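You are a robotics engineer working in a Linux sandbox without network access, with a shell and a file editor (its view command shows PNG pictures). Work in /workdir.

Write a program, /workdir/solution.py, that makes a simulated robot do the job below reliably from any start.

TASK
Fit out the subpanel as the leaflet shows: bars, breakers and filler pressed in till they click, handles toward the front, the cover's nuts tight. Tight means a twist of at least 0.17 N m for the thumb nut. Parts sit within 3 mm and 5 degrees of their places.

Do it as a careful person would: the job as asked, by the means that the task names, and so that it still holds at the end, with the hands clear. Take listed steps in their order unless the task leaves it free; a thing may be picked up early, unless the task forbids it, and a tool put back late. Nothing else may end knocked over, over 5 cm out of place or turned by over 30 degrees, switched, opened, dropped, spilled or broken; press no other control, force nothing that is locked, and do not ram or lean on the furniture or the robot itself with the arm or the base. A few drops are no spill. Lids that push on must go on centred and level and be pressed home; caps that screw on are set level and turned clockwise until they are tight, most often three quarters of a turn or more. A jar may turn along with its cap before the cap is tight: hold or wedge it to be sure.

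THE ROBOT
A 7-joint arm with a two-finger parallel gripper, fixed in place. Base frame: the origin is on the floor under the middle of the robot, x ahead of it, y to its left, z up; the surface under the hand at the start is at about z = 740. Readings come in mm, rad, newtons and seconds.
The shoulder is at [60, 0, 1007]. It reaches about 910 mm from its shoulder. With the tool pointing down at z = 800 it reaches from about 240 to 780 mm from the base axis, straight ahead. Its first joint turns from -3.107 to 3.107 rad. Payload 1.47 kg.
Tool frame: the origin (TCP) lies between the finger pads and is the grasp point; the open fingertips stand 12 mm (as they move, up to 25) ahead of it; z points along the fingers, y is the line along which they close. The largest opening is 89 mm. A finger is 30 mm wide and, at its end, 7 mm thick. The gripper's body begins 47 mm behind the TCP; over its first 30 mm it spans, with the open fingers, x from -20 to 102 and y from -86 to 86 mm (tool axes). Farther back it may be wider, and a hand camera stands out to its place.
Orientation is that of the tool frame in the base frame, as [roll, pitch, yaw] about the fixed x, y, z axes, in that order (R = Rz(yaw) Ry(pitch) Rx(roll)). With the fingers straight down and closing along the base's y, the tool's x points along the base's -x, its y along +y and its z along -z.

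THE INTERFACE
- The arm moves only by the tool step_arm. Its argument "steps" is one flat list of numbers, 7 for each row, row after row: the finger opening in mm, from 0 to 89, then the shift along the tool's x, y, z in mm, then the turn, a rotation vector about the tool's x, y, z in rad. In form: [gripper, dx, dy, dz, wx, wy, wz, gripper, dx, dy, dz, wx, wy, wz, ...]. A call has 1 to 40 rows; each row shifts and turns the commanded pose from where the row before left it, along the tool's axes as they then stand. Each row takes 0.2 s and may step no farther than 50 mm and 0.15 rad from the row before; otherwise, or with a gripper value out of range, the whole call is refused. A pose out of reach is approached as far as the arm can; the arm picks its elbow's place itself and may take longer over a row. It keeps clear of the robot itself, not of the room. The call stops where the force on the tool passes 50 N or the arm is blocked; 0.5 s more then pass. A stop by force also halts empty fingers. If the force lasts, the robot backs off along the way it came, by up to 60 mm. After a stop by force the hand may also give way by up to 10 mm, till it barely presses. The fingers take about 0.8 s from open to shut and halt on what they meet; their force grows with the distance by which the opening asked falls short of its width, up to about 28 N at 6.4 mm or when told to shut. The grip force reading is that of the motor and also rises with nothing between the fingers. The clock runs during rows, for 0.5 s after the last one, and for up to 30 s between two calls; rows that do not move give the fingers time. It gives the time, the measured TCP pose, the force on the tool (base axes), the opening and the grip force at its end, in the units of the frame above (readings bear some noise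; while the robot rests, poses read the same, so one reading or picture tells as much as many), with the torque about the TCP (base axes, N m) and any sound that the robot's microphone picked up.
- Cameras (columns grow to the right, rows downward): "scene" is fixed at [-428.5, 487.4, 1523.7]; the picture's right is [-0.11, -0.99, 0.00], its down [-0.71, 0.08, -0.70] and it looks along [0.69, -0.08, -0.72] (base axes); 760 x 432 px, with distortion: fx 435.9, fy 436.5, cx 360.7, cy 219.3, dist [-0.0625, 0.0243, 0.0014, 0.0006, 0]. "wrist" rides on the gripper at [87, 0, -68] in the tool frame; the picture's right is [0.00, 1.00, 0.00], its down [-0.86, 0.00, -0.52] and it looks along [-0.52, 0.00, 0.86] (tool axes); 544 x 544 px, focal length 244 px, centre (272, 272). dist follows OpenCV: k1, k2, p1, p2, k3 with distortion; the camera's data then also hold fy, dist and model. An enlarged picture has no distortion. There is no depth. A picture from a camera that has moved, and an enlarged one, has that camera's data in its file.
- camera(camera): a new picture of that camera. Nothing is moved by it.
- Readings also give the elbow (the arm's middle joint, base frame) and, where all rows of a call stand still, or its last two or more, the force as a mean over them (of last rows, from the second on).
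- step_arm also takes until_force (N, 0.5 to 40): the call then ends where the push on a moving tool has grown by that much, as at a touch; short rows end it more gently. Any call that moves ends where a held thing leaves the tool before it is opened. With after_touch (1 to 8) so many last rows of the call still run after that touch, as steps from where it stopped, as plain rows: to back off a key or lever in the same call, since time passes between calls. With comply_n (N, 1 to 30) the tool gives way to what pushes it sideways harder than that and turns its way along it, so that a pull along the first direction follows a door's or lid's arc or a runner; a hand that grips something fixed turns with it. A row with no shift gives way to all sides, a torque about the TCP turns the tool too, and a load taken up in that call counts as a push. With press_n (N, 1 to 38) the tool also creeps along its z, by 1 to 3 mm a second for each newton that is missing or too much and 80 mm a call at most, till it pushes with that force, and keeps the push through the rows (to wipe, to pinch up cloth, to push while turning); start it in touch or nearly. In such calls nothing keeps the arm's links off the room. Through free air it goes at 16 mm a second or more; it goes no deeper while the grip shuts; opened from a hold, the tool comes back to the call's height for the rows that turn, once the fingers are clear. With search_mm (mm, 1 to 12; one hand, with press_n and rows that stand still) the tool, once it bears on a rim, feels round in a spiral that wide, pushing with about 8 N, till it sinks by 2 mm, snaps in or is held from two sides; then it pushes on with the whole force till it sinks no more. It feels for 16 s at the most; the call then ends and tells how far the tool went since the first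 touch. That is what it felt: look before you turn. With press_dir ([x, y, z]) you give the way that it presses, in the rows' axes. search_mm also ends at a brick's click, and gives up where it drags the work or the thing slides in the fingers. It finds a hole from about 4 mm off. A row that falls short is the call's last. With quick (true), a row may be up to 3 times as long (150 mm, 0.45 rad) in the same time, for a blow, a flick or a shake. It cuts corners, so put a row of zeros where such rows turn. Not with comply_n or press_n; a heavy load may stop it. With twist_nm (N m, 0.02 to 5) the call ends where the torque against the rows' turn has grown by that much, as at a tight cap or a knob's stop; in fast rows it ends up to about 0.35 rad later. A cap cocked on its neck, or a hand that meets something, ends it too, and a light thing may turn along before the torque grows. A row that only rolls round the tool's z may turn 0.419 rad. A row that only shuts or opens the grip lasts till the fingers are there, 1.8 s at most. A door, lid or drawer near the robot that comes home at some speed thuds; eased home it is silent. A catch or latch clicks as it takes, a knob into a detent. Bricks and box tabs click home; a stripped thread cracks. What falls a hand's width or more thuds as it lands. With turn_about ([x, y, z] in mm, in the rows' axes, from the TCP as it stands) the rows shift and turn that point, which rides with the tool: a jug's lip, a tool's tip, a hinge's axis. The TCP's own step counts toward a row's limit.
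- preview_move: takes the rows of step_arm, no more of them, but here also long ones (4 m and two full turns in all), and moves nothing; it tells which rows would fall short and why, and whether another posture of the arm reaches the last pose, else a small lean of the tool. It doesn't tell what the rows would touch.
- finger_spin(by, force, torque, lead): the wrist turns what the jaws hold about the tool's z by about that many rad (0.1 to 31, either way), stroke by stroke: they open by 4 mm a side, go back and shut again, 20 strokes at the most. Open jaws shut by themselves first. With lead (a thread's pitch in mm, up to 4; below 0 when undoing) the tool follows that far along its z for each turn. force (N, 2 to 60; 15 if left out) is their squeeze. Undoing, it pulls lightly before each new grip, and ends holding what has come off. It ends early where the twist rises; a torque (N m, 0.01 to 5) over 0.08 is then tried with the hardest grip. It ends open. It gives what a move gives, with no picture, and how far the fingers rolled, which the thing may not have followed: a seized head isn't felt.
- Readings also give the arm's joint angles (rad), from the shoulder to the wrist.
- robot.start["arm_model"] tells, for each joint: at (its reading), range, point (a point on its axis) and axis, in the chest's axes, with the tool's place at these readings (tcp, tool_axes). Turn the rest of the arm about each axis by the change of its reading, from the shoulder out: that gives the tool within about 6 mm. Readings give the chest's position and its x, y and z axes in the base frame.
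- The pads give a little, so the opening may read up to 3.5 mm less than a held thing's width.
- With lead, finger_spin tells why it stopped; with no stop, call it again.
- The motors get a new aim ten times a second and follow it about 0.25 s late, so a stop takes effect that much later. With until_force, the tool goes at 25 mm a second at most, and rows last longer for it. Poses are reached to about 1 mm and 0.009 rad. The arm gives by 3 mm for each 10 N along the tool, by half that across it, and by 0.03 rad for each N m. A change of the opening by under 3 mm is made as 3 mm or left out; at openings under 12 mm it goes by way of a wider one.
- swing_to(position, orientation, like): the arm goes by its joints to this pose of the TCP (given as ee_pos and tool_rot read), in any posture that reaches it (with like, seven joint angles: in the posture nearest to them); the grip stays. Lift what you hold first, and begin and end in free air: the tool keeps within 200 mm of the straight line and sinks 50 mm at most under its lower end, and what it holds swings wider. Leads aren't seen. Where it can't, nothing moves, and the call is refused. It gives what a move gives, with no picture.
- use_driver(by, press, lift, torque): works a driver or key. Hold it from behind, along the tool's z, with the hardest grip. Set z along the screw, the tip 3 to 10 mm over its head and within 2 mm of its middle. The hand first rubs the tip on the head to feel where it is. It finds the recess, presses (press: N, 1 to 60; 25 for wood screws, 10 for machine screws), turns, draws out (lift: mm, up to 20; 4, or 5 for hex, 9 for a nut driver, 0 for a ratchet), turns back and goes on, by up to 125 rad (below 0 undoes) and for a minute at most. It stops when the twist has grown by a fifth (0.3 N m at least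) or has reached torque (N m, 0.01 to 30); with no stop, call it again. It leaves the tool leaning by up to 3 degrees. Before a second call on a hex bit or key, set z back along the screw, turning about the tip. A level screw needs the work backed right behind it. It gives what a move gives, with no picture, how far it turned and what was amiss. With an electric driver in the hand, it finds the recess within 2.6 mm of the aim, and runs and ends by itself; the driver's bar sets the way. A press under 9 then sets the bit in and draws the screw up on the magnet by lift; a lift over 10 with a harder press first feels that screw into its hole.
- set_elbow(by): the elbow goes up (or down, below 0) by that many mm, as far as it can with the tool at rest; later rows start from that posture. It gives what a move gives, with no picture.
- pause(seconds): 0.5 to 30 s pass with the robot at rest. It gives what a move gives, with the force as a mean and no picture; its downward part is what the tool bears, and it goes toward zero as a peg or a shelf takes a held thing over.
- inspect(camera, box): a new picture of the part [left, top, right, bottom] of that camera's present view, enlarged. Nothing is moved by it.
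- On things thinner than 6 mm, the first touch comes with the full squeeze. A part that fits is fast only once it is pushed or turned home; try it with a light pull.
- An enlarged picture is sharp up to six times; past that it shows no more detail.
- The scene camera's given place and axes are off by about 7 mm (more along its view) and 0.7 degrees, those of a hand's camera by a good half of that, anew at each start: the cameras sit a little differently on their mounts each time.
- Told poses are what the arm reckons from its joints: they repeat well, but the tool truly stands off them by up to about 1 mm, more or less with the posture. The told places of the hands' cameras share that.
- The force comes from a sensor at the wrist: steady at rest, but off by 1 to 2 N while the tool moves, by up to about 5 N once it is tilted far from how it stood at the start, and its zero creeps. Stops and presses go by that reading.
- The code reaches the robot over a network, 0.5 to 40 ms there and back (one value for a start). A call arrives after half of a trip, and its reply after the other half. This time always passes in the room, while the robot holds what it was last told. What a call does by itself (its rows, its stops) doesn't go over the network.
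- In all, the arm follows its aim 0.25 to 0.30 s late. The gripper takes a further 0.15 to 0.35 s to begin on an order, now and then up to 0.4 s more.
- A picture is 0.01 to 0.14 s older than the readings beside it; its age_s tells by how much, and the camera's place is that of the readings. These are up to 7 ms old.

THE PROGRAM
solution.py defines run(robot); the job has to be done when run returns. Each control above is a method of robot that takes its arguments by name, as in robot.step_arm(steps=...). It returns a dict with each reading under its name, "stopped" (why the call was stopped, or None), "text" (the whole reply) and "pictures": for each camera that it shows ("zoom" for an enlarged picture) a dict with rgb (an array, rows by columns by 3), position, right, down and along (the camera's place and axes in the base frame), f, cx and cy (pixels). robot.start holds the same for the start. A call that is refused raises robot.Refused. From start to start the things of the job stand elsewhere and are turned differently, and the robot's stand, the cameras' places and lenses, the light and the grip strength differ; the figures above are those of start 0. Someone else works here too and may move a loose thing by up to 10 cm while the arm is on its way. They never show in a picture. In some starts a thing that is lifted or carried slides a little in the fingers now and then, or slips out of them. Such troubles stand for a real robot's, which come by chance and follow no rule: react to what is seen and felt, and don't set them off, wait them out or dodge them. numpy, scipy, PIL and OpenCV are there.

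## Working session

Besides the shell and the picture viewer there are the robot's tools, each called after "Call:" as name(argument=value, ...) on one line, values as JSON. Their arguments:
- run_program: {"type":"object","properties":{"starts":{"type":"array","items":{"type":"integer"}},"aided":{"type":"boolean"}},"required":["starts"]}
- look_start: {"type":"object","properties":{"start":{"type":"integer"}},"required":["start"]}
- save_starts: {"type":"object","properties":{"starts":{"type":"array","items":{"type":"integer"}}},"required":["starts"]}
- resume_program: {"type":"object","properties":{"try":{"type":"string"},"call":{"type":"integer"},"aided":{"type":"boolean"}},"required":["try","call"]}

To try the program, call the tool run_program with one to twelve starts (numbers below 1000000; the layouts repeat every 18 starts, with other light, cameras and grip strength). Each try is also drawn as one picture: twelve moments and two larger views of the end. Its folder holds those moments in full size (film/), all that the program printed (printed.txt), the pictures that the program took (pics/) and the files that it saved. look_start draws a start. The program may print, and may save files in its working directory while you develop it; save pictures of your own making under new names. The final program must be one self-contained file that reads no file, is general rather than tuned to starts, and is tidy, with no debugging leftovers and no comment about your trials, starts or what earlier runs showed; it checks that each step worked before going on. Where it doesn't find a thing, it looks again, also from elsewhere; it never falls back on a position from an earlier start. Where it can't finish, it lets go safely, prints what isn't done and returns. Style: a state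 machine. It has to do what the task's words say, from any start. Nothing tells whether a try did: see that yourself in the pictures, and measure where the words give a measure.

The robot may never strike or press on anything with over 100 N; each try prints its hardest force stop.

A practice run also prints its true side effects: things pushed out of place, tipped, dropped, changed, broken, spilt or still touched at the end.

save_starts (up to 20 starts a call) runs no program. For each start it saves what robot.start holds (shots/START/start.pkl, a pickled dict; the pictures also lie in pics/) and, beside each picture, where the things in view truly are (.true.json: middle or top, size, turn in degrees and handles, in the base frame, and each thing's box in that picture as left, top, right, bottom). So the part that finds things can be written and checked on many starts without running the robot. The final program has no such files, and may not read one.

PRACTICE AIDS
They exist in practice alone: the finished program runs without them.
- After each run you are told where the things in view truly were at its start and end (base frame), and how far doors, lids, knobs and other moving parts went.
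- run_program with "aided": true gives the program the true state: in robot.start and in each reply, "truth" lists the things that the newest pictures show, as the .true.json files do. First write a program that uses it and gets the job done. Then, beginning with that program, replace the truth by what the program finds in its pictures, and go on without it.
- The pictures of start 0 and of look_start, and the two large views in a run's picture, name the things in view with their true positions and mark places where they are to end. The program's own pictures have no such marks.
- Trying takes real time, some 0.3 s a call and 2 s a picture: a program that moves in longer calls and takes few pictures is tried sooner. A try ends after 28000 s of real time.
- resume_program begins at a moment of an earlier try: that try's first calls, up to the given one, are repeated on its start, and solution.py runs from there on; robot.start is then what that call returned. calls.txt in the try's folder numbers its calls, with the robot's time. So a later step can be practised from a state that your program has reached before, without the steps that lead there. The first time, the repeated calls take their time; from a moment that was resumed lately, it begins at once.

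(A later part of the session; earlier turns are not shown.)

```bash
cd /workdir; cat src/a_geom.py src/b_models.py
```

```text
"""Fits out the kitchen subpanel as its leaflet shows.

The hand's camera finds the box and the parts by fitting their shapes to its pictures. A state
machine then takes the parts in the leaflet's order: it looks at a part, stands it up or brings
it within reach if need be, takes it, measures how it sits in the fingers, and presses it in
till it clicks (or, for a nut, runs it down till it is tight).

Lengths are in mm, angles in rad; a pose is a 4 x 4 matrix. The panel frame has its origin on
the bench under the middle of the box, x along the slots from 1 to 8, y to the back, z up.
"""
import itertools
from dataclasses import dataclass, replace
from functools import cached_property, lru_cache

import cv2
import numpy as np
from scipy import ndimage
from scipy.optimize import least_squares
from scipy.spatial import ConvexHull
from scipy.spatial.transform import Rotation

# ---------------------------------------------------------------- poses

EX, EY, EZ = np.eye(3)
DEG = np.pi / 180


def pose(position=(0, 0, 0), rotation=None):
    T = np.eye(4)
    T[:3, 3] = position
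    if rotation is not None:
        T[:3, :3] = rotation
    return T


def shift(x=0.0, y=0.0, z=0.0):
    return pose((x, y, z))


def turn(vector):
    return pose(rotation=cv2.Rodrigues(np.asarray(vector, float))[0])


def flat(x, y, z, yaw):
    return shift(x, y, z) @ turn(EZ * yaw)


def inverse(T):
    return pose(-T[:3, :3].T @ T[:3, 3], T[:3, :3].T)


def apply(T, points):
    return np.asarray(points, float) @ T[:3, :3].T + T[:3, 3]


def twist(six):
    """The pose made of a shift and a rotation vector."""
    return shift(*six[:3]) @ turn(six[3:])


def rotation_vector(T):
    return Rotation.from_matrix(T[:3, :3]).as_rotvec()


def unit(vector):
    return np.asarray(vector, float) / np.linalg.norm(vector)


def heading(vector):
    return np.arctan2(vector[1], vector[0])


def level(angle):
    return np.array([np.cos(angle), np.sin(angle), 0.0])


def leaning(side, lean=0.0):
    """The hand with its camera toward the level vector side; lean > 0 tips the camera down."""
    z = -EZ * np.cos(lean) - side * np.sin(lean)
    x = side * np.cos(lean) - EZ * np.sin(lean)
    return pose(rotation=np.c_[x, np.cross(z, x), z])


def moved(T, vector):
    return shift(*vector) @ T


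def ramp(x, zero, one):
    return np.clip((x - zero) / (one - zero), 0, 1)


# ---------------------------------------------------------------- shapes

class Piece:
    """A convex solid, given by its corners."""

    def __init__(self, corners, paint=None):
        self.corners = np.asarray(corners, float)
        self.paint = paint
        self.hull = ConvexHull(self.corners)
        self.planes = np.unique(self.hull.equations.round(5), axis=0)
        self.low, self.high = self.corners.min(0), self.corners.max(0)

    def edges(self):
        """Each sharp edge, as its two ends and the normals of its two faces."""
        hull = self.hull
        for i, (face, others) in enumerate(zip(hull.simplices, hull.neighbors)):
            for k, j in enumerate(others):
                normals = hull.equations[[i, j], :3]
                if i < j and normals[0] @ normals[1] < 0.999:
                    yield (*self.corners[np.delete(face, k)], *normals)

    def hides(self, eye, points):
        """Whether the solid lies between the eye and each point."""
        start = self.planes[:, :3] @ eye + self.planes[:, 3] + 0.12
        slope = (points - eye) @ self.planes[:, :3].T
        t = -start / np.where(np.abs(slope) < 1e-9, 1e-9, slope)
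        enter = np.where(slope < 0, t, 0).max(1)
        leave = np.where(slope >= 0, t, 1).min(1)
        return np.maximum(enter, 0) < np.minimum(leave, 1)

    def distance(self, points):
        """A lower bound of each point's distance; below 0 inside."""
        faces = (points @ self.planes[:, :3].T + self.planes[:, 3]).max(1)
        beyond = np.maximum(np.maximum(self.low - points, points - self.high), 0)
        return np.where(faces > 0, np.maximum(faces, np.linalg.norm(beyond, axis=1)), faces)


def block(xs, ys, zs, paint=None):
    return Piece(list(itertools.product(xs, ys, zs)), paint)


def prism(xs, profile, paint=None):
    """A profile in y and z, drawn out along x."""
    return Piece([(x, y, z) for x in xs for y, z in profile], paint)


def circle(centre, radius, normal=EZ, n=12):
    a = unit(np.cross(normal, EY if abs(normal[1]) < 0.9 else EX))
    angles = np.arange(n) * 2 * np.pi / n
    return centre + radius * (np.outer(np.cos(angles), a) + np.outer(np.sin(angles), np.cross(normal, a)))


def rectangle(xs, ys, z):
    return np.array([(xs[0], ys[0], z), (xs[1], ys[0], z), (xs[1], ys[1], z), (xs[0], ys[1], z)], float)


def both(a):
    return (-a, a)


@dataclass
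class Mark:
    """A flat, convex patch on a surface: a label, a hole, a screw's head."""
    outline: np.ndarray
    normal: np.ndarray
    paint: str = None
    weight: float = 1.0


TONES = {'black': -1, 'white': 1, 'light': 1}


class Shape:
    """Solid pieces and marks, with sample points along the edges that a camera can make out.

    Pieces without a paint only hide things and stand in the way."""

    def __init__(self, pieces, marks=(), step=2.5):
        self.pieces, self.marks = pieces, marks
        self.corners = np.vstack([p.corners for p in pieces])
        self.low, self.high = self.corners.min(0), self.corners.max(0)
        self.middle, self.radius = (self.low + self.high) / 2, np.linalg.norm(self.high - self.low) / 2
        lines = [(a, b, left, right, left + right, 1.0, p.paint, True)
                 for p in pieces if p.paint for a, b, left, right in p.edges() if np.linalg.norm(b - a) > 2.5]
        lines += [(a, b, m.normal, m.normal, (a + b) / 2 - m.outline.mean(0), m.weight, m.paint, False)
                  for m in marks for a, b in zip(m.outline, np.roll(m.outline, 1, 0))]
        rows = []
        for a, b, left, right, outward, weight, paint, solid in lines:
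            n = max(1, round(np.linalg.norm(b - a) / step))
            rows += [np.r_[a + (b - a) * (i + 0.5) / n, unit(b - a), left, right, unit(outward),
                           weight, TONES.get(paint, 0), solid] for i in range(n)]
        rows = np.array(rows).reshape(-1, 18)
        self.points, self.tangents, self.left, self.right, self.outward = np.split(rows[:, :15], 5, axis=1)
        self.weights, self.tones, self.solid = rows[:, 15], rows[:, 16], rows[:, 17] > 0

    def hides(self, eye, points):
        hidden = np.zeros(len(points), bool)
        for piece in self.pieces:
            hidden |= piece.hides(eye, points)
        return hidden

    def distance(self, points):
        return np.min([piece.distance(points) for piece in self.pieces], axis=0)

    @cached_property
    def swatches(self):
        """For each paint, points well within the faces that show it, and the normals there."""
        faces = [(mark.paint, mark.outline, mark.normal) for mark in self.marks]
        faces += [(piece.paint, piece.corners[np.abs(piece.corners @ plane[:3] + plane[3]) < 0.01], plane[:3])
                  for piece in self.pieces for plane in piece.planes]
        found = {}
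        for paint, face, normal in faces:
            if paint and np.sort(np.ptp(face, axis=0))[1] > 3:
                offsets = face - face.mean(0)
                points = face.mean(0) + 0.8 * (offsets - np.clip(offsets, -4, 4))
                found.setdefault(paint, []).append(np.c_[points, np.tile(normal, (len(face), 1))])
        return {paint: np.split(np.vstack(rows), 2, axis=1) for paint, rows in found.items()}

    @cached_property
    def hulls(self):
        """The pieces' corners as one array, and the normals of all their faces."""
        most = max(len(piece.corners) for piece in self.pieces)
        normals = np.vstack([piece.planes[:, :3] for piece in self.pieces])
        normals *= np.sign(normals @ (0.31, 0.57, 0.76))[:, None]
        return (np.array([np.resize(piece.corners, (most, 3)) for piece in self.pieces]),
                np.unique(normals.round(4), axis=0))


def gap(one, other, rise=0.0):
    """A lower bound of the distance between two solids (shape, pose), while the first one rises."""
    (a, A), (b, B) = one, other
    apart = apply(B, b.middle) - apply(A, a.middle)
    apart[2] -= np.clip(apart[2], 0, rise)
    rough = np.linalg.norm(apart) - a.radius - b.radius
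    if rough > 25:
        return rough
    edges = np.cross(np.vstack([A[:3, :3].T, EZ])[:, None], np.vstack([B[:3, :3].T, EZ])).reshape(-1, 3)
    lengths = np.linalg.norm(edges, axis=1)
    axes = np.vstack([a.hulls[1] @ A[:3, :3].T, b.hulls[1] @ B[:3, :3].T, (edges / (lengths[:, None] + 1e-9))[lengths > 0.01]])
    first, second = apply(A, a.hulls[0]) @ axes.T, apply(B, b.hulls[0]) @ axes.T
    low, high = first.min(1) + rise * np.minimum(axes[:, 2], 0), first.max(1) + rise * np.maximum(axes[:, 2], 0)
    return np.maximum(low[:, None] - second.max(1), second.min(1) - high[:, None]).max(2).min()


def lowest(shape, T):
    return apply(T, shape.corners)[:, 2].min()

# ---------------------------------------------------------------- the things of the job

BENCH_Z = 740.0
SLOT_PITCH, SLOT_Y, PAN_Z = 25.4, 26.5, 21.0
HOLDER_X, HOLDER_Y = 55.0, -60.0
STUD_X, STUD_Y, STUD_Z, RIM_Z = 124.0, -10.0, 83.0, 70.0
SHOULDER_Z, NOSE_Z, NOSE_LENGTH, BREAKER_LENGTH = 45.5, 57.8, 42.0, 74.0
HANDLE_Y, COVER_STAND, SCREW_PITCH = -36.0, 18.0, 12.0


def slot_x(number):
    return (number - 4.5) * SLOT_PITCH


def breaker_shape(poles, body, handle, button=None):
    """Origin under the middle of the foot; the handle sits toward -y."""
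    half = poles * SLOT_PITCH / 2 - 0.35
    end, nose = BREAKER_LENGTH / 2, NOSE_LENGTH / 2
    grip = 5.5 if poles == 1 else 20.0
    pieces = [
        prism(both(half), [(s * y, z) for s in both(1)
                           for y, z in ((end - 1.5, 0), (end, 1.5), (end, SHOULDER_Z))], body),
        prism(both(half), [(s * y, z) for s in both(1)
                           for y, z in ((nose, SHOULDER_Z), (nose, NOSE_Z - 1.2), (nose - 1.2, NOSE_Z))], body),
        block(both(grip - 0.3), (-14.3, -7.7), (NOSE_Z, 67.0), handle)]
    if button:
        pieces.append(block(both(5.8), (8.3, 15.9), (NOSE_Z, NOSE_Z + 1.6), button))
    marks = [Mark(circle((x, -29.5, SHOULDER_Z + 0.5), 3.7), EZ)
             for x in (np.arange(poles) - (poles - 1) / 2) * SLOT_PITCH]
    marks += [Mark(circle((s * half, y, z), 2.0, s * EX, 8), s * EX, None, 0.7)
              for s in both(1) for y, z in ((-28.5, 17.7), (28.5, 38.0))]
    return Shape(pieces, marks)


def bar_shape():
    xs = (np.arange(6) - 2.5) * SCREW_PITCH
    marks = [Mark(circle((x, s * 5, 8), 2.5, s * EY, 8), s * EY, 'black', 1.5) for x in xs for s in both(1)]
    marks += [Mark(circle((x, 0, 16.6), 3.2, EZ, 8), EZ) for x in xs]
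    return Shape([block(both(40), both(5), (0, 16), 'metal')], marks)


def nut_shape():
    body = Piece(np.vstack([circle((0, 0, z), 12.1, n=16) for z in (0.5, 14.3)]), 'black')
    return Shape([body], [Mark(circle((0, 0, 14.8), 3.2), EZ, None, 1.5)])


def filler_shape():
    return Shape([block(both(12), both(26), (5, 7.3), 'black'), block(both(11.5), both(21.5), (0, 5), 'black'),
                  block(both(3), both(14), (7.3, 19.6), 'black')], step=2.0)


def cover_shape():
    """Origin under the middle of the sheet."""
    pieces = [block(both(144), both(99), (0, 2), 'grey'),
              block(both(35), (HANDLE_Y - 4, HANDLE_Y + 4), (2, 21.5), 'black')]
    marks = [Mark(rectangle(both(102.2), (4.5, 48.4), 2), EZ),
             Mark(rectangle(both(101.8), (56, 68.7), 2), EZ, 'white'),
             Mark(rectangle(both(50), (-87.3, -57.3), 2), EZ, 'yellow')]
    marks += [Mark(circle((x, STUD_Y, 2), 3.5), EZ, None) for x in both(STUD_X)]
    return Shape(pieces, marks, step=5.0)


def box_shape():
    pieces = [block(both(155), both(109), (0, 12)), block(both(140), both(94), (12, 15)),
              block(both(107.5), (-16, 69), (15, PAN_Z), 'black'),
              block(both(107.5), (-16, -12), (PAN_Z, 35)), block(both(107.5), (65, 69), (PAN_Z, 35))]
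    marks = [Mark(rectangle(both(101.6), (-31, -18.7), 15), EZ, 'white', 2.0),
             Mark(rectangle(both(137.7), both(91.9), 69.3), EZ, 'black', 0.7)]
    for s in both(1):
        bracket = (s * 112, s * 138), (STUD_Y - 11.9, STUD_Y + 11.9)
        pieces += [block((s * 138, s * 140), both(94), (15, 69.2)),
                   block(both(140), (s * 92, s * 94), (15, 69.2)),
                   block(*bracket, (66.5, 68.4)),
                   block((s * STUD_X - 3, s * STUD_X + 3), (STUD_Y - 3, STUD_Y + 3), (68.4, STUD_Z)),
                   block((s * 11.5, s * 98.5), (HOLDER_Y - 8.7, HOLDER_Y + 8.7), (15, PAN_Z), 'black')]
        marks.append(Mark(rectangle(*bracket, 68.4), EZ, 'light', 2.0))
    return Shape(pieces, marks, step=4.0)


def board_shape(width):
    """Room for a leaning board; origin at the left end of its bottom edge."""
    return Shape([prism((-10, width + 10), [(-4, 0), (-4, 14), (165, 275), (400, 275), (400, 0)])])


SHAPES = {
    'double breaker': breaker_shape(2, 'black', 'red'),
    'single breaker': breaker_shape(1, 'black', 'blue'),
    'arc fault breaker': breaker_shape(1, 'grey', 'black', 'green'),
    'ground fault breaker': breaker_shape(1, 'white', 'black', 'yellow'),
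    'terminal bar': bar_shape(),
    'thumb nut': nut_shape(),
    'filler plate': filler_shape(),
    'panel cover': cover_shape(),
}
BOX = box_shape()
STAND = Shape([block(both(165), both(120), (0, COVER_STAND))])

# ---------------------------------------------------------------- the hand

OPEN = 89.0
CAMERA_PITCH = 0.5435
CAMERA = shift(86.5, 0.0, -67.5) @ turn(-EY * CAMERA_PITCH) @ turn(EZ * np.pi / 2)


def tip_reach(opening):
    """How far the fingertips stand ahead of the TCP; the fingers swing on 55 mm links."""
    return float(np.sqrt(55 ** 2 - (opening / 2 - 9) ** 2) - 29.5)


@lru_cache(maxsize=None)
def finger_shape(opening):
    y, z = opening / 2, tip_reach(opening)
    pieces = []
    for s in both(1):
        pieces += [block(both(15), (s * y, s * (y + 7)), (z - 38, z)),
                   block(both(9), (s * (y + 6), s * (y + 11.5)), (z - 40, z - 7)),
                   prism(both(11), [(s * a, b) for a, b in (
                       (y + 4, z - 38), (y + 15, z - 38), (y + 34, z - 59), (y + 42, z - 76), (y + 40, z - 84),
                       (35, -95), (min(y + 3, 13), -72), (y + 3, z - 48))])]
    return Shape(pieces)


PALM = Shape([
    Piece([(s * x, t * y, z) for s in both(1) for t in both(1)
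           for x, y, z in ((19, 46, -47), (38, 52, -120), (40, 44, -150))]),
    block((-66, -25), both(22), (-130, -82)),
    Piece([(x, y, z) for y in both(24) for x, z in ((72, -72), (101, -53), (116, -80), (86, -100))]),
    Piece([(x, y, z) for y in both(8) for x, z in ((35, -128), (35, -108), (90, -95), (85, -80))]),
])
```

```bash
cd /workdir; cat src/c_vision.py src/d_arm.py
```

```text
# ---------------------------------------------------------------- pictures

BENCH_TINT = np.array([0.18, 0.0, -0.42])
SHADE = 0.4  # how much darker an upright face is than a level one
PAINTS = {
    'wood': lambda light, yellow, red: (ramp(yellow, 0.18, 0.3) * ramp(yellow, 0.75, 0.62) * ramp(light, -1.0, -0.7)
                                        * ramp(yellow - red, 0.07, 0.14) * ramp(red, -0.05, 0.05)),
    'black': lambda light, yellow, red: ramp(light, -0.1, -0.55),
    'grey': lambda light, yellow, red: ramp(light, -0.65, -0.35) * ramp(light, 0.22, 0.05) * ramp(yellow, 0.35, 0.2),
    'white': lambda light, yellow, red: ramp(light, 0.0, 0.22) * ramp(yellow, 0.35, 0.2),
    'metal': lambda light, yellow, red: ramp(light, -0.9, -0.5) * ramp(yellow, 0.35, 0.2),
    'yellow': lambda light, yellow, red: ramp(yellow, 0.42, 0.7),
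    'blue': lambda light, yellow, red: ramp(yellow, -0.08, -0.35),
    'red': lambda light, yellow, red: ramp(red, 0.25, 0.6),
    'green': lambda light, yellow, red: ramp(red, -0.08, -0.3),
}


class View:
    """A picture of the hand's camera. mount is how the camera sits off its nominal pose."""

    def __init__(self, picture, tool, opening, mount):
        self.rgb = np.ascontiguousarray(picture['rgb'][..., :3])
        self.camera = tool @ CAMERA @ mount
        self.f = float(picture['f'])
        self.centre = np.array([picture['cx'], picture['cy']], float) - 0.5
        self.tool, self.opening = tool, round(opening)
        self.size = np.array(self.rgb.shape[1::-1])
        self.hand = np.minimum(cv2.distanceTransform(1 - self.draw_hand(), cv2.DIST_L2, 3), 1e4) * 110 / self.f
        self.smooth = cv2.GaussianBlur(self.rgb.astype(np.float32), (0, 0), 0.8) + 14
        self.logs = np.log(self.smooth)

    @cached_property
    def colours(self):
        """Each pixel's brightness against the bench's, its yellowness and its redness."""
        red, green, blue = np.moveaxis(self.logs, 2, 0)
        bench = (red - blue > 0.25) & (red > green) & (red - green < 0.35) & ~self.hand_mask()
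        usual = np.median(self.logs[bench], axis=0) if bench.mean() > 0.02 else self.logs.mean() + BENCH_TINT
        red, green, blue = np.moveaxis(self.logs - usual + BENCH_TINT, 2, 0)
        return np.dstack([green, green - blue, red - green]).astype(np.float32)

    @cached_property
    def wood(self):
        return cv2.morphologyEx(PAINTS['wood'](*np.moveaxis(self.colours, 2, 0)), cv2.MORPH_OPEN, np.ones((3, 3)))

    def pixels(self, local):
        """The pixels of points given in the camera's frame."""
        return self.centre + self.f * local[..., :2] / np.maximum(local[..., 2:], 1.0)

    def project(self, points):
        return self.pixels(apply(inverse(self.camera), points))

    def inside(self, pixels, border=3):
        return ((pixels > border) & (pixels < self.size - 1 - border)).all(-1)

    def outline(self, T, corners):
        """The outline of a convex solid in the picture, for drawing with 3 bits of fraction."""
        pixels = np.clip(self.project(apply(T, corners)), -4000, 4000)
        return cv2.convexHull(np.round(pixels * 8).astype(np.int32))

    def draw(self, canvas, T, shape, value=1):
        for piece in shape.pieces:
            if apply(inverse(self.camera) @ T, piece.corners)[:, 2].min() > 1:
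                cv2.fillConvexPoly(canvas, self.outline(T, piece.corners), value, shift=3)
        return canvas

    def blank(self):
        return np.zeros(self.rgb.shape[:2], np.uint8)

    def draw_hand(self):
        mask = self.draw(self.blank(), self.tool, finger_shape(self.opening))
        mask[max(0, int(self.centre[1] + 0.72 * self.f)):] = 1
        return mask

    def hand_mask(self, margin=4.0):
        """Where the hand hides the view; the margin is in mm at the fingertips."""
        return self.hand <= margin

    def shows(self, shape, T, points, others=(), margin=3.0):
        """Which points of a shape at T are in the picture and hidden by nothing."""
        placed = apply(T, points)
        pixels = self.project(placed)
        shown = self.inside(pixels)
        column, row = np.round(pixels[shown]).astype(int).T
        shown[shown] = self.hand[row, column] > margin
        for solid, where in [(shape, T), *others]:
            to_solid = inverse(where)
            if shown.any():
                shown[shown] = ~solid.hides(apply(to_solid, self.camera[:3, 3]), apply(to_solid, placed[shown]))
        return shown


def sample(image, pixels, border=0):
    """The image's values at an array of pixels (rows x columns x 2)."""
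    pixels = pixels.astype(np.float32)
    return cv2.remap(image, pixels[..., 0], pixels[..., 1], cv2.INTER_LINEAR,
                     borderMode=cv2.BORDER_CONSTANT, borderValue=(border,) * 3)


def plan_grid(frame, xs, ys, cell, z=0.0):
    """Base-frame points of a raster that lies level in frame; columns run along x."""
    x, y = np.meshgrid(np.arange(*xs, cell), np.arange(*ys, cell))
    return apply(frame, np.stack([x, y, np.full_like(x, z, dtype=float)], -1))


# ---------------------------------------------------------------- fitting a shape to edges

class EdgeFit:
    """Finds the numbers x for which a shape's edges lie on the edges in some views.

    place(x, view) gives the shape's pose in that view's camera frame; x starts at 0, and
    spread is how far each number is expected to be off."""

    STEP = 0.5

    def __init__(self, shape, views, place, spread, others=(), margin=3.0):
        self.shape, self.views, self.place, self.others = shape, views, place, others
        self.spread = np.asarray(spread, float)
        self.x = np.zeros(len(spread))
        self.margin = margin
        self.support = self.seen = 0.0
        self.information = np.eye(len(spread))

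    def visible(self, view, T):
        """The weight of each edge sample in this view, 0 where it is hidden, and its tone."""
        shape = self.shape
        sight = inverse(T)[:3, 3] - shape.points
        sight /= np.linalg.norm(sight, axis=1)[:, None]
        a, b = (sight * shape.left).sum(1), (sight * shape.right).sum(1)
        inner = shape.solid & (np.minimum(a, b) > 0.05)
        weights = shape.weights * np.where(inner, 0.5, 1.0) * (np.maximum(a, b) > np.where(shape.solid, 0.02, 0.25))
        facing = weights > 0
        weights[facing] *= view.shows(shape, view.camera @ T, shape.points[facing], self.others, self.margin)
        return weights, shape.tones * ~inner

    def measure(self, reach):
        """Edge strength across each visible sample, and how x moves the sample that way."""
        found = []
        n = int(reach / self.STEP) + 2
        for view in self.views:
            T = self.place(self.x, view)
            weights, tones = self.visible(view, T)
            i = np.flatnonzero(weights)
            if len(i) < 5:
                continue
            points = self.shape.points[i]
            local = apply(T, points)
            pixels = view.pixels(local)
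            along = view.pixels(apply(T, points + self.shape.tangents[i])) - pixels
            length = np.linalg.norm(along, axis=1)[:, None] + 1e-9
            across = along[:, ::-1] * (1, -1) / length
            scale = view.f / local[:, 2:]
            slopes = [((view.pixels(apply(self.place(self.x + d, view), points)) - pixels) * across / scale).sum(1)
                      for d in np.diag(self.spread * 1e-3)]
            line = pixels[:, None] + (across * scale)[:, None] * (np.arange(-n, n + 1) * self.STEP)[:, None]
            values = sum(sample(view.smooth, line + k * along[:, None]) for k in (-0.7, 0, 0.7))
            around = ndimage.uniform_filter1d(values.mean(2), 25, axis=1)[:, 1:-1] + 1
            rise = (values[:, 2:] - values[:, :-2]) * (np.maximum(1, 1.5 / scale) / around)[..., None]
            outward = ((view.pixels(apply(T, points + self.shape.outward[i])) - pixels) * across).sum(1)
            likely = rise.sum(2) * (outward * tones[i])[:, None] <= 0
            strength = np.linalg.norm(rise, axis=2) * likely * view.inside(line[:, 1:-1], 2)
            found.append((strength, np.array(slopes).T * 1e3, weights[i] * np.minimum(1, 2 * length / scale)[:, 0]))
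        return [np.concatenate(part) for part in zip(*found)] if found else None

    def search(self, axes, reach):
        """Tries a grid of changes, given in spreads as one list of values for each number."""
        found = self.measure(reach)
        if found is None:
            return self
        strength, slopes, weights = found
        every = slice(None, None, len(weights) // 600 + 1)
        merit = ndimage.maximum_filter1d(strength / (strength + 0.15), 3, axis=1)[every]
        merit = np.pad(merit * weights[every, None], ((0, 0), (1, 1)))
        axes = list(axes) + [[0]] * (len(self.x) - len(axes))
        grid = np.array(list(itertools.product(*axes)), np.float32)
        totals = []
        for chunk in np.array_split(grid, len(grid) // 2000 + 1):
            bins = np.rint(chunk @ slopes[every].T.astype(np.float32) / self.STEP).astype(int) + merit.shape[1] // 2
            totals.append(merit[np.arange(len(merit)), np.clip(bins, 0, merit.shape[1] - 1)].sum(1))
        self.x = self.x + grid[np.argmax(np.concatenate(totals))] * self.spread
        return self

    def refine(self, widths=(1.2, 0.8, 0.6, 0.5)):
        """Draws the samples to the nearest strong edges, within ever smaller widths."""
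        for width in widths:
            found = self.measure(3 * width + 0.5)
            if found is None:
                self.support = self.seen = 0.0
                break
            strength, slopes, weights = found
            before, here, after = strength[:, :-2], strength[:, 1:-1], strength[:, 2:]
            offsets = (np.arange(here.shape[1]) - here.shape[1] // 2) * self.STEP
            offsets = offsets + self.STEP * (after - before) / (2 * np.maximum(2 * here - before - after, 1e-6))
            merit = np.where((here >= before) & (here > after), here ** 2 / (here ** 2 + 0.08 ** 2), 0)
            change, rows = np.zeros(len(self.x)), np.arange(len(weights))
            for _ in range(5):
                miss = offsets - (slopes @ change)[:, None]
                pull = merit * np.exp(-0.5 * (miss / width) ** 2)
                best = (pull * np.sqrt(here)).argmax(1)
                w = weights * pull[rows, best] / width ** 2
                self.information = slopes.T @ (slopes * w[:, None]) + np.eye(len(change))
                change = np.linalg.solve(self.information, slopes.T @ (w * offsets[rows, best]) - self.x / self.spread)
            self.x = self.x + change * self.spread
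            self.seen = weights.sum()
            self.support = float(weights @ pull.max(1) / self.seen)
        return self


def steps(reach, step):
    return np.arange(-reach, reach + 1e-9, step)


def slide(T, shape, x):
    """T shifted along the bench, turned about the shape's middle and raised."""
    middle = apply(T, shape.middle)
    return flat(*(middle + (x[0], x[1], x[3])), x[2]) @ moved(T, -middle)


def fit_resting(shape, T, views, others=(), reach=5.0, lift=0.15):
    """The pose of a thing that rests near T, and the fit that gave it."""
    fit = EdgeFit(shape, views, lambda x, view: inverse(view.camera) @ slide(T, shape, x),
                  (reach, reach, reach / shape.radius, lift), others)
    if reach > 6:
        fit.search([steps(1, 0.125)] * 3, 2.4 * reach)
    fit.search([steps(min(1, 4 / reach), 0.8 / reach)] * 3 + [steps(1, 0.25) if lift > 1 else [0]], 10).refine()
    return slide(T, shape, fit.x), fit


def slipped(x):
    """How a thing can move between the pads: along the tool's x and z, and about its y."""
    return twist((x[0], 0, x[1], 0, x[2], 0))


def fit_held(shape, held, view):
    """How far a thing has slipped from its pose held in the tool's frame, and the fit that gave it."""
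    to_camera = inverse(view.camera) @ view.tool
    fit = EdgeFit(shape, [view], lambda x, _: to_camera @ slipped(x) @ held, (3, 3, 0.05), margin=2.0)
    fit.search([steps(2, 0.2), steps(2, 0.2), steps(2, 0.4)], 12).refine()
    return fit.x, fit


# ---------------------------------------------------------------- finding the box

def spot_box(view):
    """The box's rough pose, by the dark pan, white strip and holders on its grey floor, and a score."""
    cell, half = 3.0, 56
    x, y = np.meshgrid(*[np.arange(-half, half + 1) * cell] * 2)
    points = plan_grid(shift(*view.camera[:2, 3]), both(600), both(600), cell, BENCH_Z + 18)
    pixels = view.project(points)
    light = sample(view.logs.mean(2), pixels, 4.5) - 4.5
    yellow = view.logs[..., 0] - view.logs[..., 2] > 0.4
    grey, wood = (sample(np.float32(~view.hand_mask() & mask), pixels) for mask in (~yellow, yellow))
    best = (0.0, None)
    for yaw in np.arange(0, 360, 4) * DEG:
        u, v = x * np.cos(yaw) + y * np.sin(yaw), y * np.cos(yaw) - x * np.sin(yaw)
        pattern = np.zeros(x.shape, np.float32)
        pattern[(abs(u) < 108) & (v > -17) & (v < 69)] = -0.7
        pattern[(abs(u) < 102) & (v > -31) & (v < -18)] = 0.8
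        pattern[(abs(abs(u) - HOLDER_X) < 45) & (abs(v - HOLDER_Y) < 9)] = -0.6
        floor = np.float32((abs(u) < 122) & (abs(v) < 78))
        apron = np.float32((abs(u) < 90) & (v > -140) & (v < -125))
        pattern = (pattern - pattern[floor > 0].mean()) * floor
        match, total, squares, greys, woods = (cv2.matchTemplate(a, b, cv2.TM_CCORR) for a, b in (
            (light, pattern), (light, floor), (light ** 2, floor), (grey, floor), (wood, apron)))
        variance = np.maximum(squares - total ** 2 / floor.sum(), 0.02 * floor.sum())
        score = match / np.sqrt(variance * (pattern ** 2).sum()) * (greys / floor.sum()) ** 2
        score *= np.minimum(1, 0.4 + woods / apron.sum())
        row, column = np.unravel_index(score.argmax(), score.shape)
        if score[row, column] > best[0]:
            best = (float(score[row, column]), flat(*points[row + half, column + half, :2], BENCH_Z, yaw))
    return best[1], best[0]


def sight_box(near, view):
    """The box's pose in a view's camera frame, the weights of its errors, and the edges' support."""
    rough = inverse(view.camera) @ fit_resting(BOX, near, [view], reach=14, lift=5)[0]
    spread = np.array([4, 4, 4, 0.012, 0.012, 0.012])
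    fit = EdgeFit(BOX, [view], lambda x, _: rough @ twist(x), spread, margin=6).refine((1.0, 0.7, 0.5))
    doubt = 10 * np.linalg.inv(fit.information) * np.outer(spread, spread) + np.diag([0.3] * 3 + [8e-4] * 3) ** 2
    return rough @ twist(fit.x), np.linalg.inv(np.linalg.cholesky(doubt)), fit.support


def calibrate(near, views):
    """The panel's pose, the camera's mount and the typical misfit, from views of the empty box."""
    sightings = [(view, *sight_box(near, view)) for view in views]
    sightings = [sighting for sighting in sightings if sighting[-1] > 0.45]
    if len(sightings) < 5:
        return near, np.eye(4), np.inf
    panel = flat(*near[:2, 3], BENCH_Z, heading(near[:3, 0]))
    spread = np.array([20, 20, 0.1, 1.5, 4, 4, 4, 0.007, 0.007, 0.007])

    def misses(x):
        found = [x / spread]
        for view, seen, weights, _ in sightings:
            miss = inverse(seen) @ inverse(view.tool @ CAMERA @ twist(x[4:])) @ slide(panel, BOX, x)
            found.append(weights @ np.r_[miss[:3, 3], rotation_vector(miss)])
        return np.concatenate(found)

    x = least_squares(misses, np.zeros(len(spread)), x_scale=spread, loss='soft_l1', f_scale=1.5).x
    return slide(panel, BOX, x), twist(x[4:]), float(np.abs(misses(x)[len(x):]).mean())


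# ---------------------------------------------------------------- the arm

class Setback(Exception):
    """A step didn't work out."""


class NoWay(Setback):
    """A move was not made, because it can't be."""


class Kinematics:
    """The arm's joints, in postures with the elbow about upright."""

    LOW = np.array([-2.3, -1.0, -1.0, 0.65, -2.2, -0.8, -2.93])
    HIGH = np.array([2.3, 1.6, 1.0, 3.0, 2.2, 2.6, 2.93])

    def __init__(self, start):
        model = start['arm_model']
        chest = pose(start['chest position'], np.transpose(start['chest axes']))
        self.at = np.array(model['at'])
        self.points = apply(chest, model['point'])
        self.axes = np.array([unit(chest[:3, :3] @ axis) for axis in model['axis']])
        self.tool = chest @ pose(model['tcp'], Rotation.from_matrix(np.transpose(model['tool_axes'])).as_matrix())
        self.shoulder = self.points[0]

    def chain(self, joints):
        """The tool's pose, and a point and the axis of each joint."""
        R, t, points, axes = np.eye(3), np.zeros(3), [], []
        for point, axis, angle in zip(self.points, self.axes, joints - self.at):
            points.append(R @ point + t)
            axes.append(R @ axis)
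            R = R @ cv2.Rodrigues(axis * angle)[0]
            t = points[-1] - R @ point
        return pose(t, R) @ self.tool, np.array(points), np.array(axes)

    def solve(self, T, near=None):
        """The joints for a pose, well within their ranges, or None."""
        if near is None:
            joints = np.array([heading(T[:3, 3] - 200 * T[:3, 2] - self.shoulder), 0.2, 0, 1.7, 0, 1.2, 0])
            joints[6] = heading(self.chain(joints)[0][:3, :3].T @ T[:3, 0])
        else:
            joints = np.array(near, float)
        for step in range(30):
            now, points, axes = self.chain(joints)
            error = np.r_[(T - now)[:3, 3] / 300, cv2.Rodrigues(T[:3, :3] @ now[:3, :3].T)[0].ravel()]
            if near is None and step == 5:
                joints[6] = (joints[6] + np.pi) % (2 * np.pi) - np.pi
            if np.abs(error).max() < 1e-3 and step > 5:
                return joints if ((joints > self.LOW) & (joints < self.HIGH)).all() else None
            excess = joints[6] - np.clip(joints[6], -2.8, 2.8)
            wish = -np.array([0, 0, joints[2], 0, joints[4], 0, excess]) * (step < 12)
            ease = np.array([1, 1, 0.05, 1, 0.5, 1, 0.005 if excess and step >= 5 else 1])
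            J = np.vstack([np.cross(axes, now[:3, 3] - points).T / 300, axes.T])
            change = wish + ease * (J.T @ np.linalg.solve(J * ease @ J.T + 1e-5 * np.eye(6), error - J @ wish))
            joints += change * min(1, 0.6 / (np.abs(change).max() + 1e-9))
        return None

    def balls(self, joints):
        """The tool's pose, and the centres and radii of balls that hold the forearm and wrist."""
        T, points, axes = self.chain(joints)
        forearm = np.linspace(points[3], points[5], 6)[:5]
        wrist = points[5] + np.outer(both(22), axes[5])
        housing = apply(T, np.outer((-165, -215, -260), EZ))
        return T, np.vstack([forearm, wrist, housing]), np.repeat((75, 56, 47), (5, 2, 3))

    def outward(self, point):
        return level(heading(point - self.shoulder))


class Arm:
    """The robot's controls, with its latest readings."""

    def __init__(self, robot):
        self.robot = robot
        self.kinematics = Kinematics(robot.start)
        self.mount = np.eye(4)
        self.grip, self.clicks = OPEN, 0
        self.note(robot.start)
        self.lens = View(robot.start['pictures']['wrist'], self.tool, self.opening, self.mount)

    def note(self, reply):
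        self.tool = pose(reply['ee_pos'], Rotation.from_euler('xyz', reply['tool_rot']).as_matrix())
        self.joints = np.array(reply['joint angles'])
        self.force = np.array(reply['wrist_force'])
        self.opening = reply['finger_gap']
        self.stopped = reply['stopped']
        self.clicks += any(line.startswith('heard') and ('snap' in line or 'click' in line)
                           for line in reply['text'].splitlines())

    def call(self, control, **arguments):
        try:
            self.note(getattr(self.robot, control)(**arguments))
        except self.robot.Refused as refusal:
            raise NoWay(f'{control} was refused: {refusal}') from None

    def rows(self, rows, **options):
        for first in range(0, len(rows), 40):
            steps = [float(v) for row in rows[first:first + 40] for v in (self.grip, *row)]
            self.call('step_arm', steps=steps, **options)
            if self.stopped:
                break

    def stay(self, rows, **options):
        self.rows(np.zeros((rows, 6)), **options)

    def jaws(self, opening):
        self.grip = float(np.clip(opening, 0, OPEN))
        self.stay(1)

    def line(self, T, step=40.0, **options):
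        """Moves straight by the difference between T and where the tool stands."""
        change = inverse(self.tool) @ T
        travel, spin = change[:3, 3], rotation_vector(change)
        n = int(max(np.linalg.norm(travel) / step, np.linalg.norm(spin) / 0.12)) + 1
        self.rows([np.r_[turn(-spin * i / n)[:3, :3] @ travel, spin] / n for i in range(n)], **options)

    def off(self, T):
        """How far the tool is from T; a turn counts as the way it makes at 80 mm."""
        change = inverse(self.tool) @ T
        return max(np.linalg.norm(change[:3, 3]), 80 * np.linalg.norm(rotation_vector(change)))

    def settle(self, T, point=(0, 0, 0), within=0.3):
        """Goes to T in free air and corrects till a point of the tool's frame is where it belongs."""
        if self.off(T) > within:
            self.line(T)
        for _ in range(4):
            error = apply(T, point) - apply(self.tool, point)
            if self.stopped or np.linalg.norm(error) < within:
                break
            self.line(moved(self.tool, error))
        if self.stopped or self.off(T) > 5:
            raise Setback(f'the hand did not get there ({self.stopped})')

    def sink(self, T, step, force=4.0):
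        """Goes down to T unless it touches something on the way; tells whether it did."""
        self.line(T, step, until_force=force)
        return bool(self.stopped)

    def press(self, force, rows=8, **options):
        """Pushes straight down."""
        self.stay(rows, press_n=force, press_dir=(-self.tool[2, :3]).tolist(), **options)

    def swing(self, T, joints):
        self.call('swing_to', position=T[:3, 3].tolist(), like=joints.tolist(),
                  orientation=Rotation.from_matrix(T[:3, :3]).as_euler('xyz').tolist())
        if self.stopped or self.off(T) > 8:
            raise Setback(f'the arm did not get there ({self.stopped})')

    def look(self, points=None):
        """A picture of the hand's camera, enlarged to take in the given points."""
        self.call('pause', seconds=0.5)
        if points is None:
            reply = self.robot.camera(camera='wrist')
        else:
            width = self.lens.size.min()
            pixels = np.clip(self.lens.pixels(apply(inverse(self.tool @ CAMERA @ self.mount), points)), 0, width)
            side = int(np.clip(np.ptp(pixels, axis=0).max(), width / 4, width))
            corner = np.clip((pixels.min(0) + pixels.max(0) - side) / 2, 0, width - side).astype(int)
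            reply = self.robot.inspect(camera='wrist', box=np.r_[corner, corner + side].tolist())
        return View(next(iter(reply['pictures'].values())), self.tool, self.opening, self.mount)


def aiming(target, distance, side, lean=-CAMERA_PITCH):
    """The hand's pose in which its camera has the target in the middle of its picture."""
    T = leaning(side, lean)
    return moved(T, target - apply(T @ CAMERA, EZ * distance))
```

```bash
cd /workdir; cat src/e_scene.py
```

```text
# ---------------------------------------------------------------- finding the parts

@dataclass(eq=False)
class Thing:
    kind: str
    pose: np.ndarray

    @property
    def shape(self):
        return SHAPES[self.kind]

    @property
    def solid(self):
        return self.shape, self.pose

    @property
    def middle(self):
        return apply(self.pose, self.shape.middle)

    @property
    def upright(self):
        return self.pose[2, 2] > 0.95


def rested(kind, rotation, height=0.0):
    """The pose of a thing so turned, with its middle over the origin and its lowest point at height."""
    middle = apply(rotation, SHAPES[kind].middle)
    return moved(rotation, (-middle[0], -middle[1], height - lowest(SHAPES[kind], rotation)))


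def rests(kind):
    """The ways in which a thing lies, leaving out its twins."""
    if kind == 'panel cover':
        return [rested(kind, np.eye(4), COVER_STAND)]
    tips = [np.zeros(3)]
    if 'breaker' in kind:
        tips += [EY * np.pi / 2]
    if kind == 'terminal bar':
        tips += [EX * np.pi / 2]
    return [rested(kind, turn(tip)) for tip in tips]


def family(kind):
    """The kinds that have the same shape as this one."""
    return [other for other, shape in SHAPES.items() if np.allclose(shape.high, SHAPES[kind].high)]


def twins(thing):
    """The thing, and the same thing the other way round, which fills the same room."""
    if thing.kind in ('thumb nut', 'filler plate'):
        return [thing]
    middle = thing.shape.pieces[0].corners.mean(0)
    half_turn = shift(*middle) @ turn((EY if thing.kind == 'terminal bar' else EZ) * np.pi) @ shift(*-middle)
    return [thing, Thing(thing.kind, thing.pose @ half_turn)]


def near(middle, solids, distance):
    """The solids whose surface may come within a distance of a point."""
    return [(shape, T) for shape, T in solids
            if shape.distance(apply(inverse(T), middle)[None])[0] < distance]


def glimpses(thing, points, normals, views, others):
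    """For each view, how well it shows each of some points on a thing, and their colours."""
    for view in views:
        sight = apply(inverse(thing.pose), view.camera[:3, 3]) - points
        distance = np.linalg.norm(sight, axis=1)
        weights = np.maximum((sight * normals).sum(1) / distance - 0.2, 0) * view.f / distance
        weights[weights > 0] *= view.shows(*thing.solid, points[weights > 0], others)
        colours = sample(view.colours, view.project(apply(thing.pose, points))[None])[0]
        colours[:, 0] += SHADE * (1 - normals @ thing.pose[2, :3])
        yield weights, colours


def paint_match(thing, views, others):
    """How well the thing's paints show where they should, from 0 to 1."""
    scores = []
    for paint, (points, normals) in thing.shape.swatches.items():
        total, weight = 0.5, 2.0
        for weights, colours in glimpses(thing, points, normals, views, others):
            total, weight = total + weights @ PAINTS[paint](*colours.T), weight + weights.sum()
        scores.append(total / weight)
    return float(np.mean(scores))


def screw_match(bar, views, others):
    """How well a bar's top shows the even beat of its screws, from 0 to 1."""
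    xs = np.arange(-35.5, 36)
    points = np.array([(x, y, 16.3) for x in xs for y in both(1.5)])
    wave = np.exp(2j * np.pi * points[:, 0] / SCREW_PITCH)
    total, weight = 0.01, 0.02
    for weights, colours in glimpses(bar, points, np.tile(EZ, (len(points), 1)), views, others):
        if np.mean(weights > 0) > 0.9:
            ripple = colours - ndimage.uniform_filter1d(colours, 24, axis=0)
            beat = np.linalg.norm(wave @ ripple) / len(wave)
            total, weight = total + weights.mean() * ramp(beat, 0.01, 0.035), weight + weights.mean()
    return total / weight


def identify(guess, kinds, views, others, reach=5.0):
    """Which of some kinds fills the room of a guess, and which way round; with its edges' fit."""
    others = near(guess.middle, others, 130)
    match = screw_match if guess.kind == 'terminal bar' else paint_match
    for reach in (reach, 2.5):
        options = [twin for kind in kinds for twin in twins(Thing(kind, guess.pose))]
        guess = max(options, key=lambda thing: match(thing, views, others))
        guess.pose, fit = fit_resting(*guess.solid, views, others, reach)
    return guess, fit


def confirmed(thing, fit, views, others):
    """Whether the views bear out that the thing is there."""
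    paint = paint_match(thing, views, near(thing.middle, others, 130))
    return fit.support > 0.55 or (fit.support > 0.28 and fit.support * paint > 0.165)


def has_gone(thing, views, others):
    """Whether the views have the thing's place in sight, but not the thing."""
    fit = fit_resting(*thing.solid, views, near(thing.middle, others, 130), 4.0)[1]
    if fit.support < 0.33: print('   other', thing.kind, round(fit.support, 2), round(fit.seen))  #dbg
    return fit.seen > 25 and fit.support < 0.2


def surroundings(thing, margin=12):
    """Points round a thing, for a picture of it."""
    shape = thing.shape
    return apply(thing.pose, list(itertools.product(*zip(shape.low - margin, shape.high + margin))))


class BenchMap:
    """Where some views show bare bench, as a raster in the panel frame."""

    CELL, XS, YS = 2.5, (-620, 720), (-330, 340)

    def __init__(self, panel, views):
        self.panel, self.views = panel, views
        self.local = plan_grid(np.eye(4), self.XS, self.YS, self.CELL)
        self.bare = self.bare_at(3.0)

    def bare_at(self, height):
        """How freely the views see the bench through each cell of a level plane."""
        pixels = [view.project(apply(self.panel, self.local + EZ * height)) for view in self.views]
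        seen = np.array([sample(np.float32(~view.hand_mask(6)), p) > 0.99 for view, p in zip(self.views, pixels)])
        wood = np.array([sample(view.wood, p) for view, p in zip(self.views, pixels)]) * seen
        return np.float32(0.65 * wood.max(0) + 0.35 * wood.sum(0) / np.maximum(seen.sum(0), 1))

    def footprint(self, shape, T):
        """The cells under a shape at T."""
        cells = np.zeros(self.bare.shape, np.uint8)
        for piece in shape.pieces:
            corners = (apply(inverse(self.panel) @ T, piece.corners)[:, :2] - (self.XS[0], self.YS[0])) / self.CELL
            cv2.fillConvexPoly(cells, cv2.convexHull(np.int32(corners * 8)), 1, shift=3)
        return cells > 0

    def matches(self, shape, rest, most=12):
        """Poses at which the shape's footprint is covered and has bare bench round it."""
        half = int(shape.radius / self.CELL) + 4
        best, yaws = np.full(self.bare.shape, -1.0), np.zeros(self.bare.shape)
        padded = np.pad(self.bare_at(apply(rest, shape.pieces[0].corners)[:, 2].max()), half)
        for yaw in np.arange(0, 360, 6) * DEG:
            inside = np.zeros((2 * half + 1,) * 2, np.uint8)
            for piece in shape.pieces:
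                corners = apply(turn(EZ * yaw) @ rest, piece.corners)[:, :2] / self.CELL + half
                cv2.fillConvexPoly(inside, cv2.convexHull(np.int32(np.round(corners * 8))), 1, shift=3)
            ring = cv2.dilate(inside, np.ones((5, 5), np.uint8)) - inside
            inside = cv2.erode(inside, cv2.getStructuringElement(cv2.MORPH_CROSS, (3, 3)))
            score = cv2.matchTemplate(padded, np.float32(ring / ring.sum() - inside / inside.sum()), cv2.TM_CCORR)
            yaws[score > best] = yaw
            best = np.maximum(best, score)
        rows, columns = np.nonzero((best == ndimage.maximum_filter(best, 9)) & (best > 0.4))
        return [(best[i], self.panel @ flat(*self.local[i], yaws[i]) @ rest)
                for i in sorted(zip(rows, columns), key=lambda i: -best[i])[:most]]

    def clearings(self, things):
        """Points of the bench, each with its distance from the edge or from what is neither bare nor a thing."""
        bare = np.any([self.bare > 0.6] + [ndimage.binary_dilation(self.footprint(*thing.solid), iterations=4)
                                           for thing in things], axis=0)
        bare = ndimage.binary_closing(bare, np.ones((3, 3)), iterations=6)
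        widths = cv2.distanceTransform(np.uint8(bare), cv2.DIST_L2, 3) * self.CELL
        return apply(self.panel, self.local[::12, ::12].reshape(-1, 3)), widths[::12, ::12].ravel()

    def boards(self):
        """The boards that lean behind the work, each as a wedge that is sure to hold it."""
        x, y = self.local[..., 0], self.local[..., 1]
        covered = ndimage.binary_fill_holes((self.bare < 0.5) & (y > 118) & (y < 290))
        labels, count = ndimage.label(ndimage.binary_opening(covered, np.ones((7, 7))))
        wedges = []
        for cells in (labels == label for label in range(1, count + 1)):
            columns = np.flatnonzero(cells[(y[:, 0] > 235) & (y[:, 0] < 260)].any(0))
            if len(columns) * self.CELL < 120:
                continue
            front = np.c_[x[0, columns], y[cells[:, columns].argmax(0), 0]]
            lines = [np.polyfit(*front[[i, i + len(front) // 3]].T, 1) for i in range(0, len(front) // 2, 3)]
            slope, height = max(lines, key=lambda line: (abs(np.polyval(line, front[:, 0]) - front[:, 1]) < 4).sum())
            if abs(slope) < 0.5:
                left, right = front[[0, -1], 0]
                wedges.append((board_shape((right - left) * np.hypot(1, slope)),
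                               self.panel @ flat(left, height + slope * left, 0, np.arctan(slope))))
        return wedges


def silhouette_gain(solid, views, explained):
    """How much more than bare bench the shape would account for in the views, in mm^2."""
    gain = 0.0
    for view, done in zip(views, explained):
        fresh = (view.draw(view.blank(), solid[1], solid[0]) > 0) & (done == 0)
        distance = apply(inverse(view.camera), solid[1][:3, 3])[2]
        gain += (1 - 2 * view.wood[fresh]).sum() * (distance / view.f) ** 2
    return gain


def find_things(bench, wanted, fixed):
    """As many of the wanted kinds as the map's views show, among fixed solids."""
    wanted, found, views = list(wanted), [], bench.views
    explained = [np.uint8(view.hand_mask()) for view in views]
    for view, done in zip(views, explained):
        for shape, T in fixed:
            view.draw(done, T, shape)
    guesses = [(Thing(kind, T), score) for kind in dict.fromkeys(family(kind)[0] for kind in wanted)
               for rest in rests(kind) for score, T in bench.matches(SHAPES[kind], rest)]
    guesses.sort(key=lambda guess: -guess[1] ** 2 * silhouette_gain(guess[0].solid, views, explained))
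    taken = np.any([bench.footprint(*solid) for solid in fixed], axis=0)
    for guess, _ in guesses:
        if not set(family(guess.kind)) & set(wanted) or taken[bench.footprint(*guess.solid)].mean() > 0.25:
            continue
        closest = sorted(views, key=lambda view: np.linalg.norm(view.camera[:3, 3] - guess.middle))[:5]
        others = fixed + [thing.solid for thing in found]
        thing, fit = identify(guess, family(guess.kind), closest, others, 10 if guess.kind == 'panel cover' else 5)
        ok = thing.kind in wanted and confirmed(thing, fit, closest, others)
        DEBUG.append((thing, ok, _, fit.support, paint_match(thing, closest, others), [round(float((screw_match if 'bar' in thing.kind else paint_match)(Thing(k, t.pose), closest, others)), 2) for k in family(thing.kind) for t in twins(thing)]))  #dbg
        if ok:
            found.append(thing)
            wanted.remove(thing.kind)
            taken |= bench.footprint(*thing.solid)
    return found
DEBUG = []  #dbg
```

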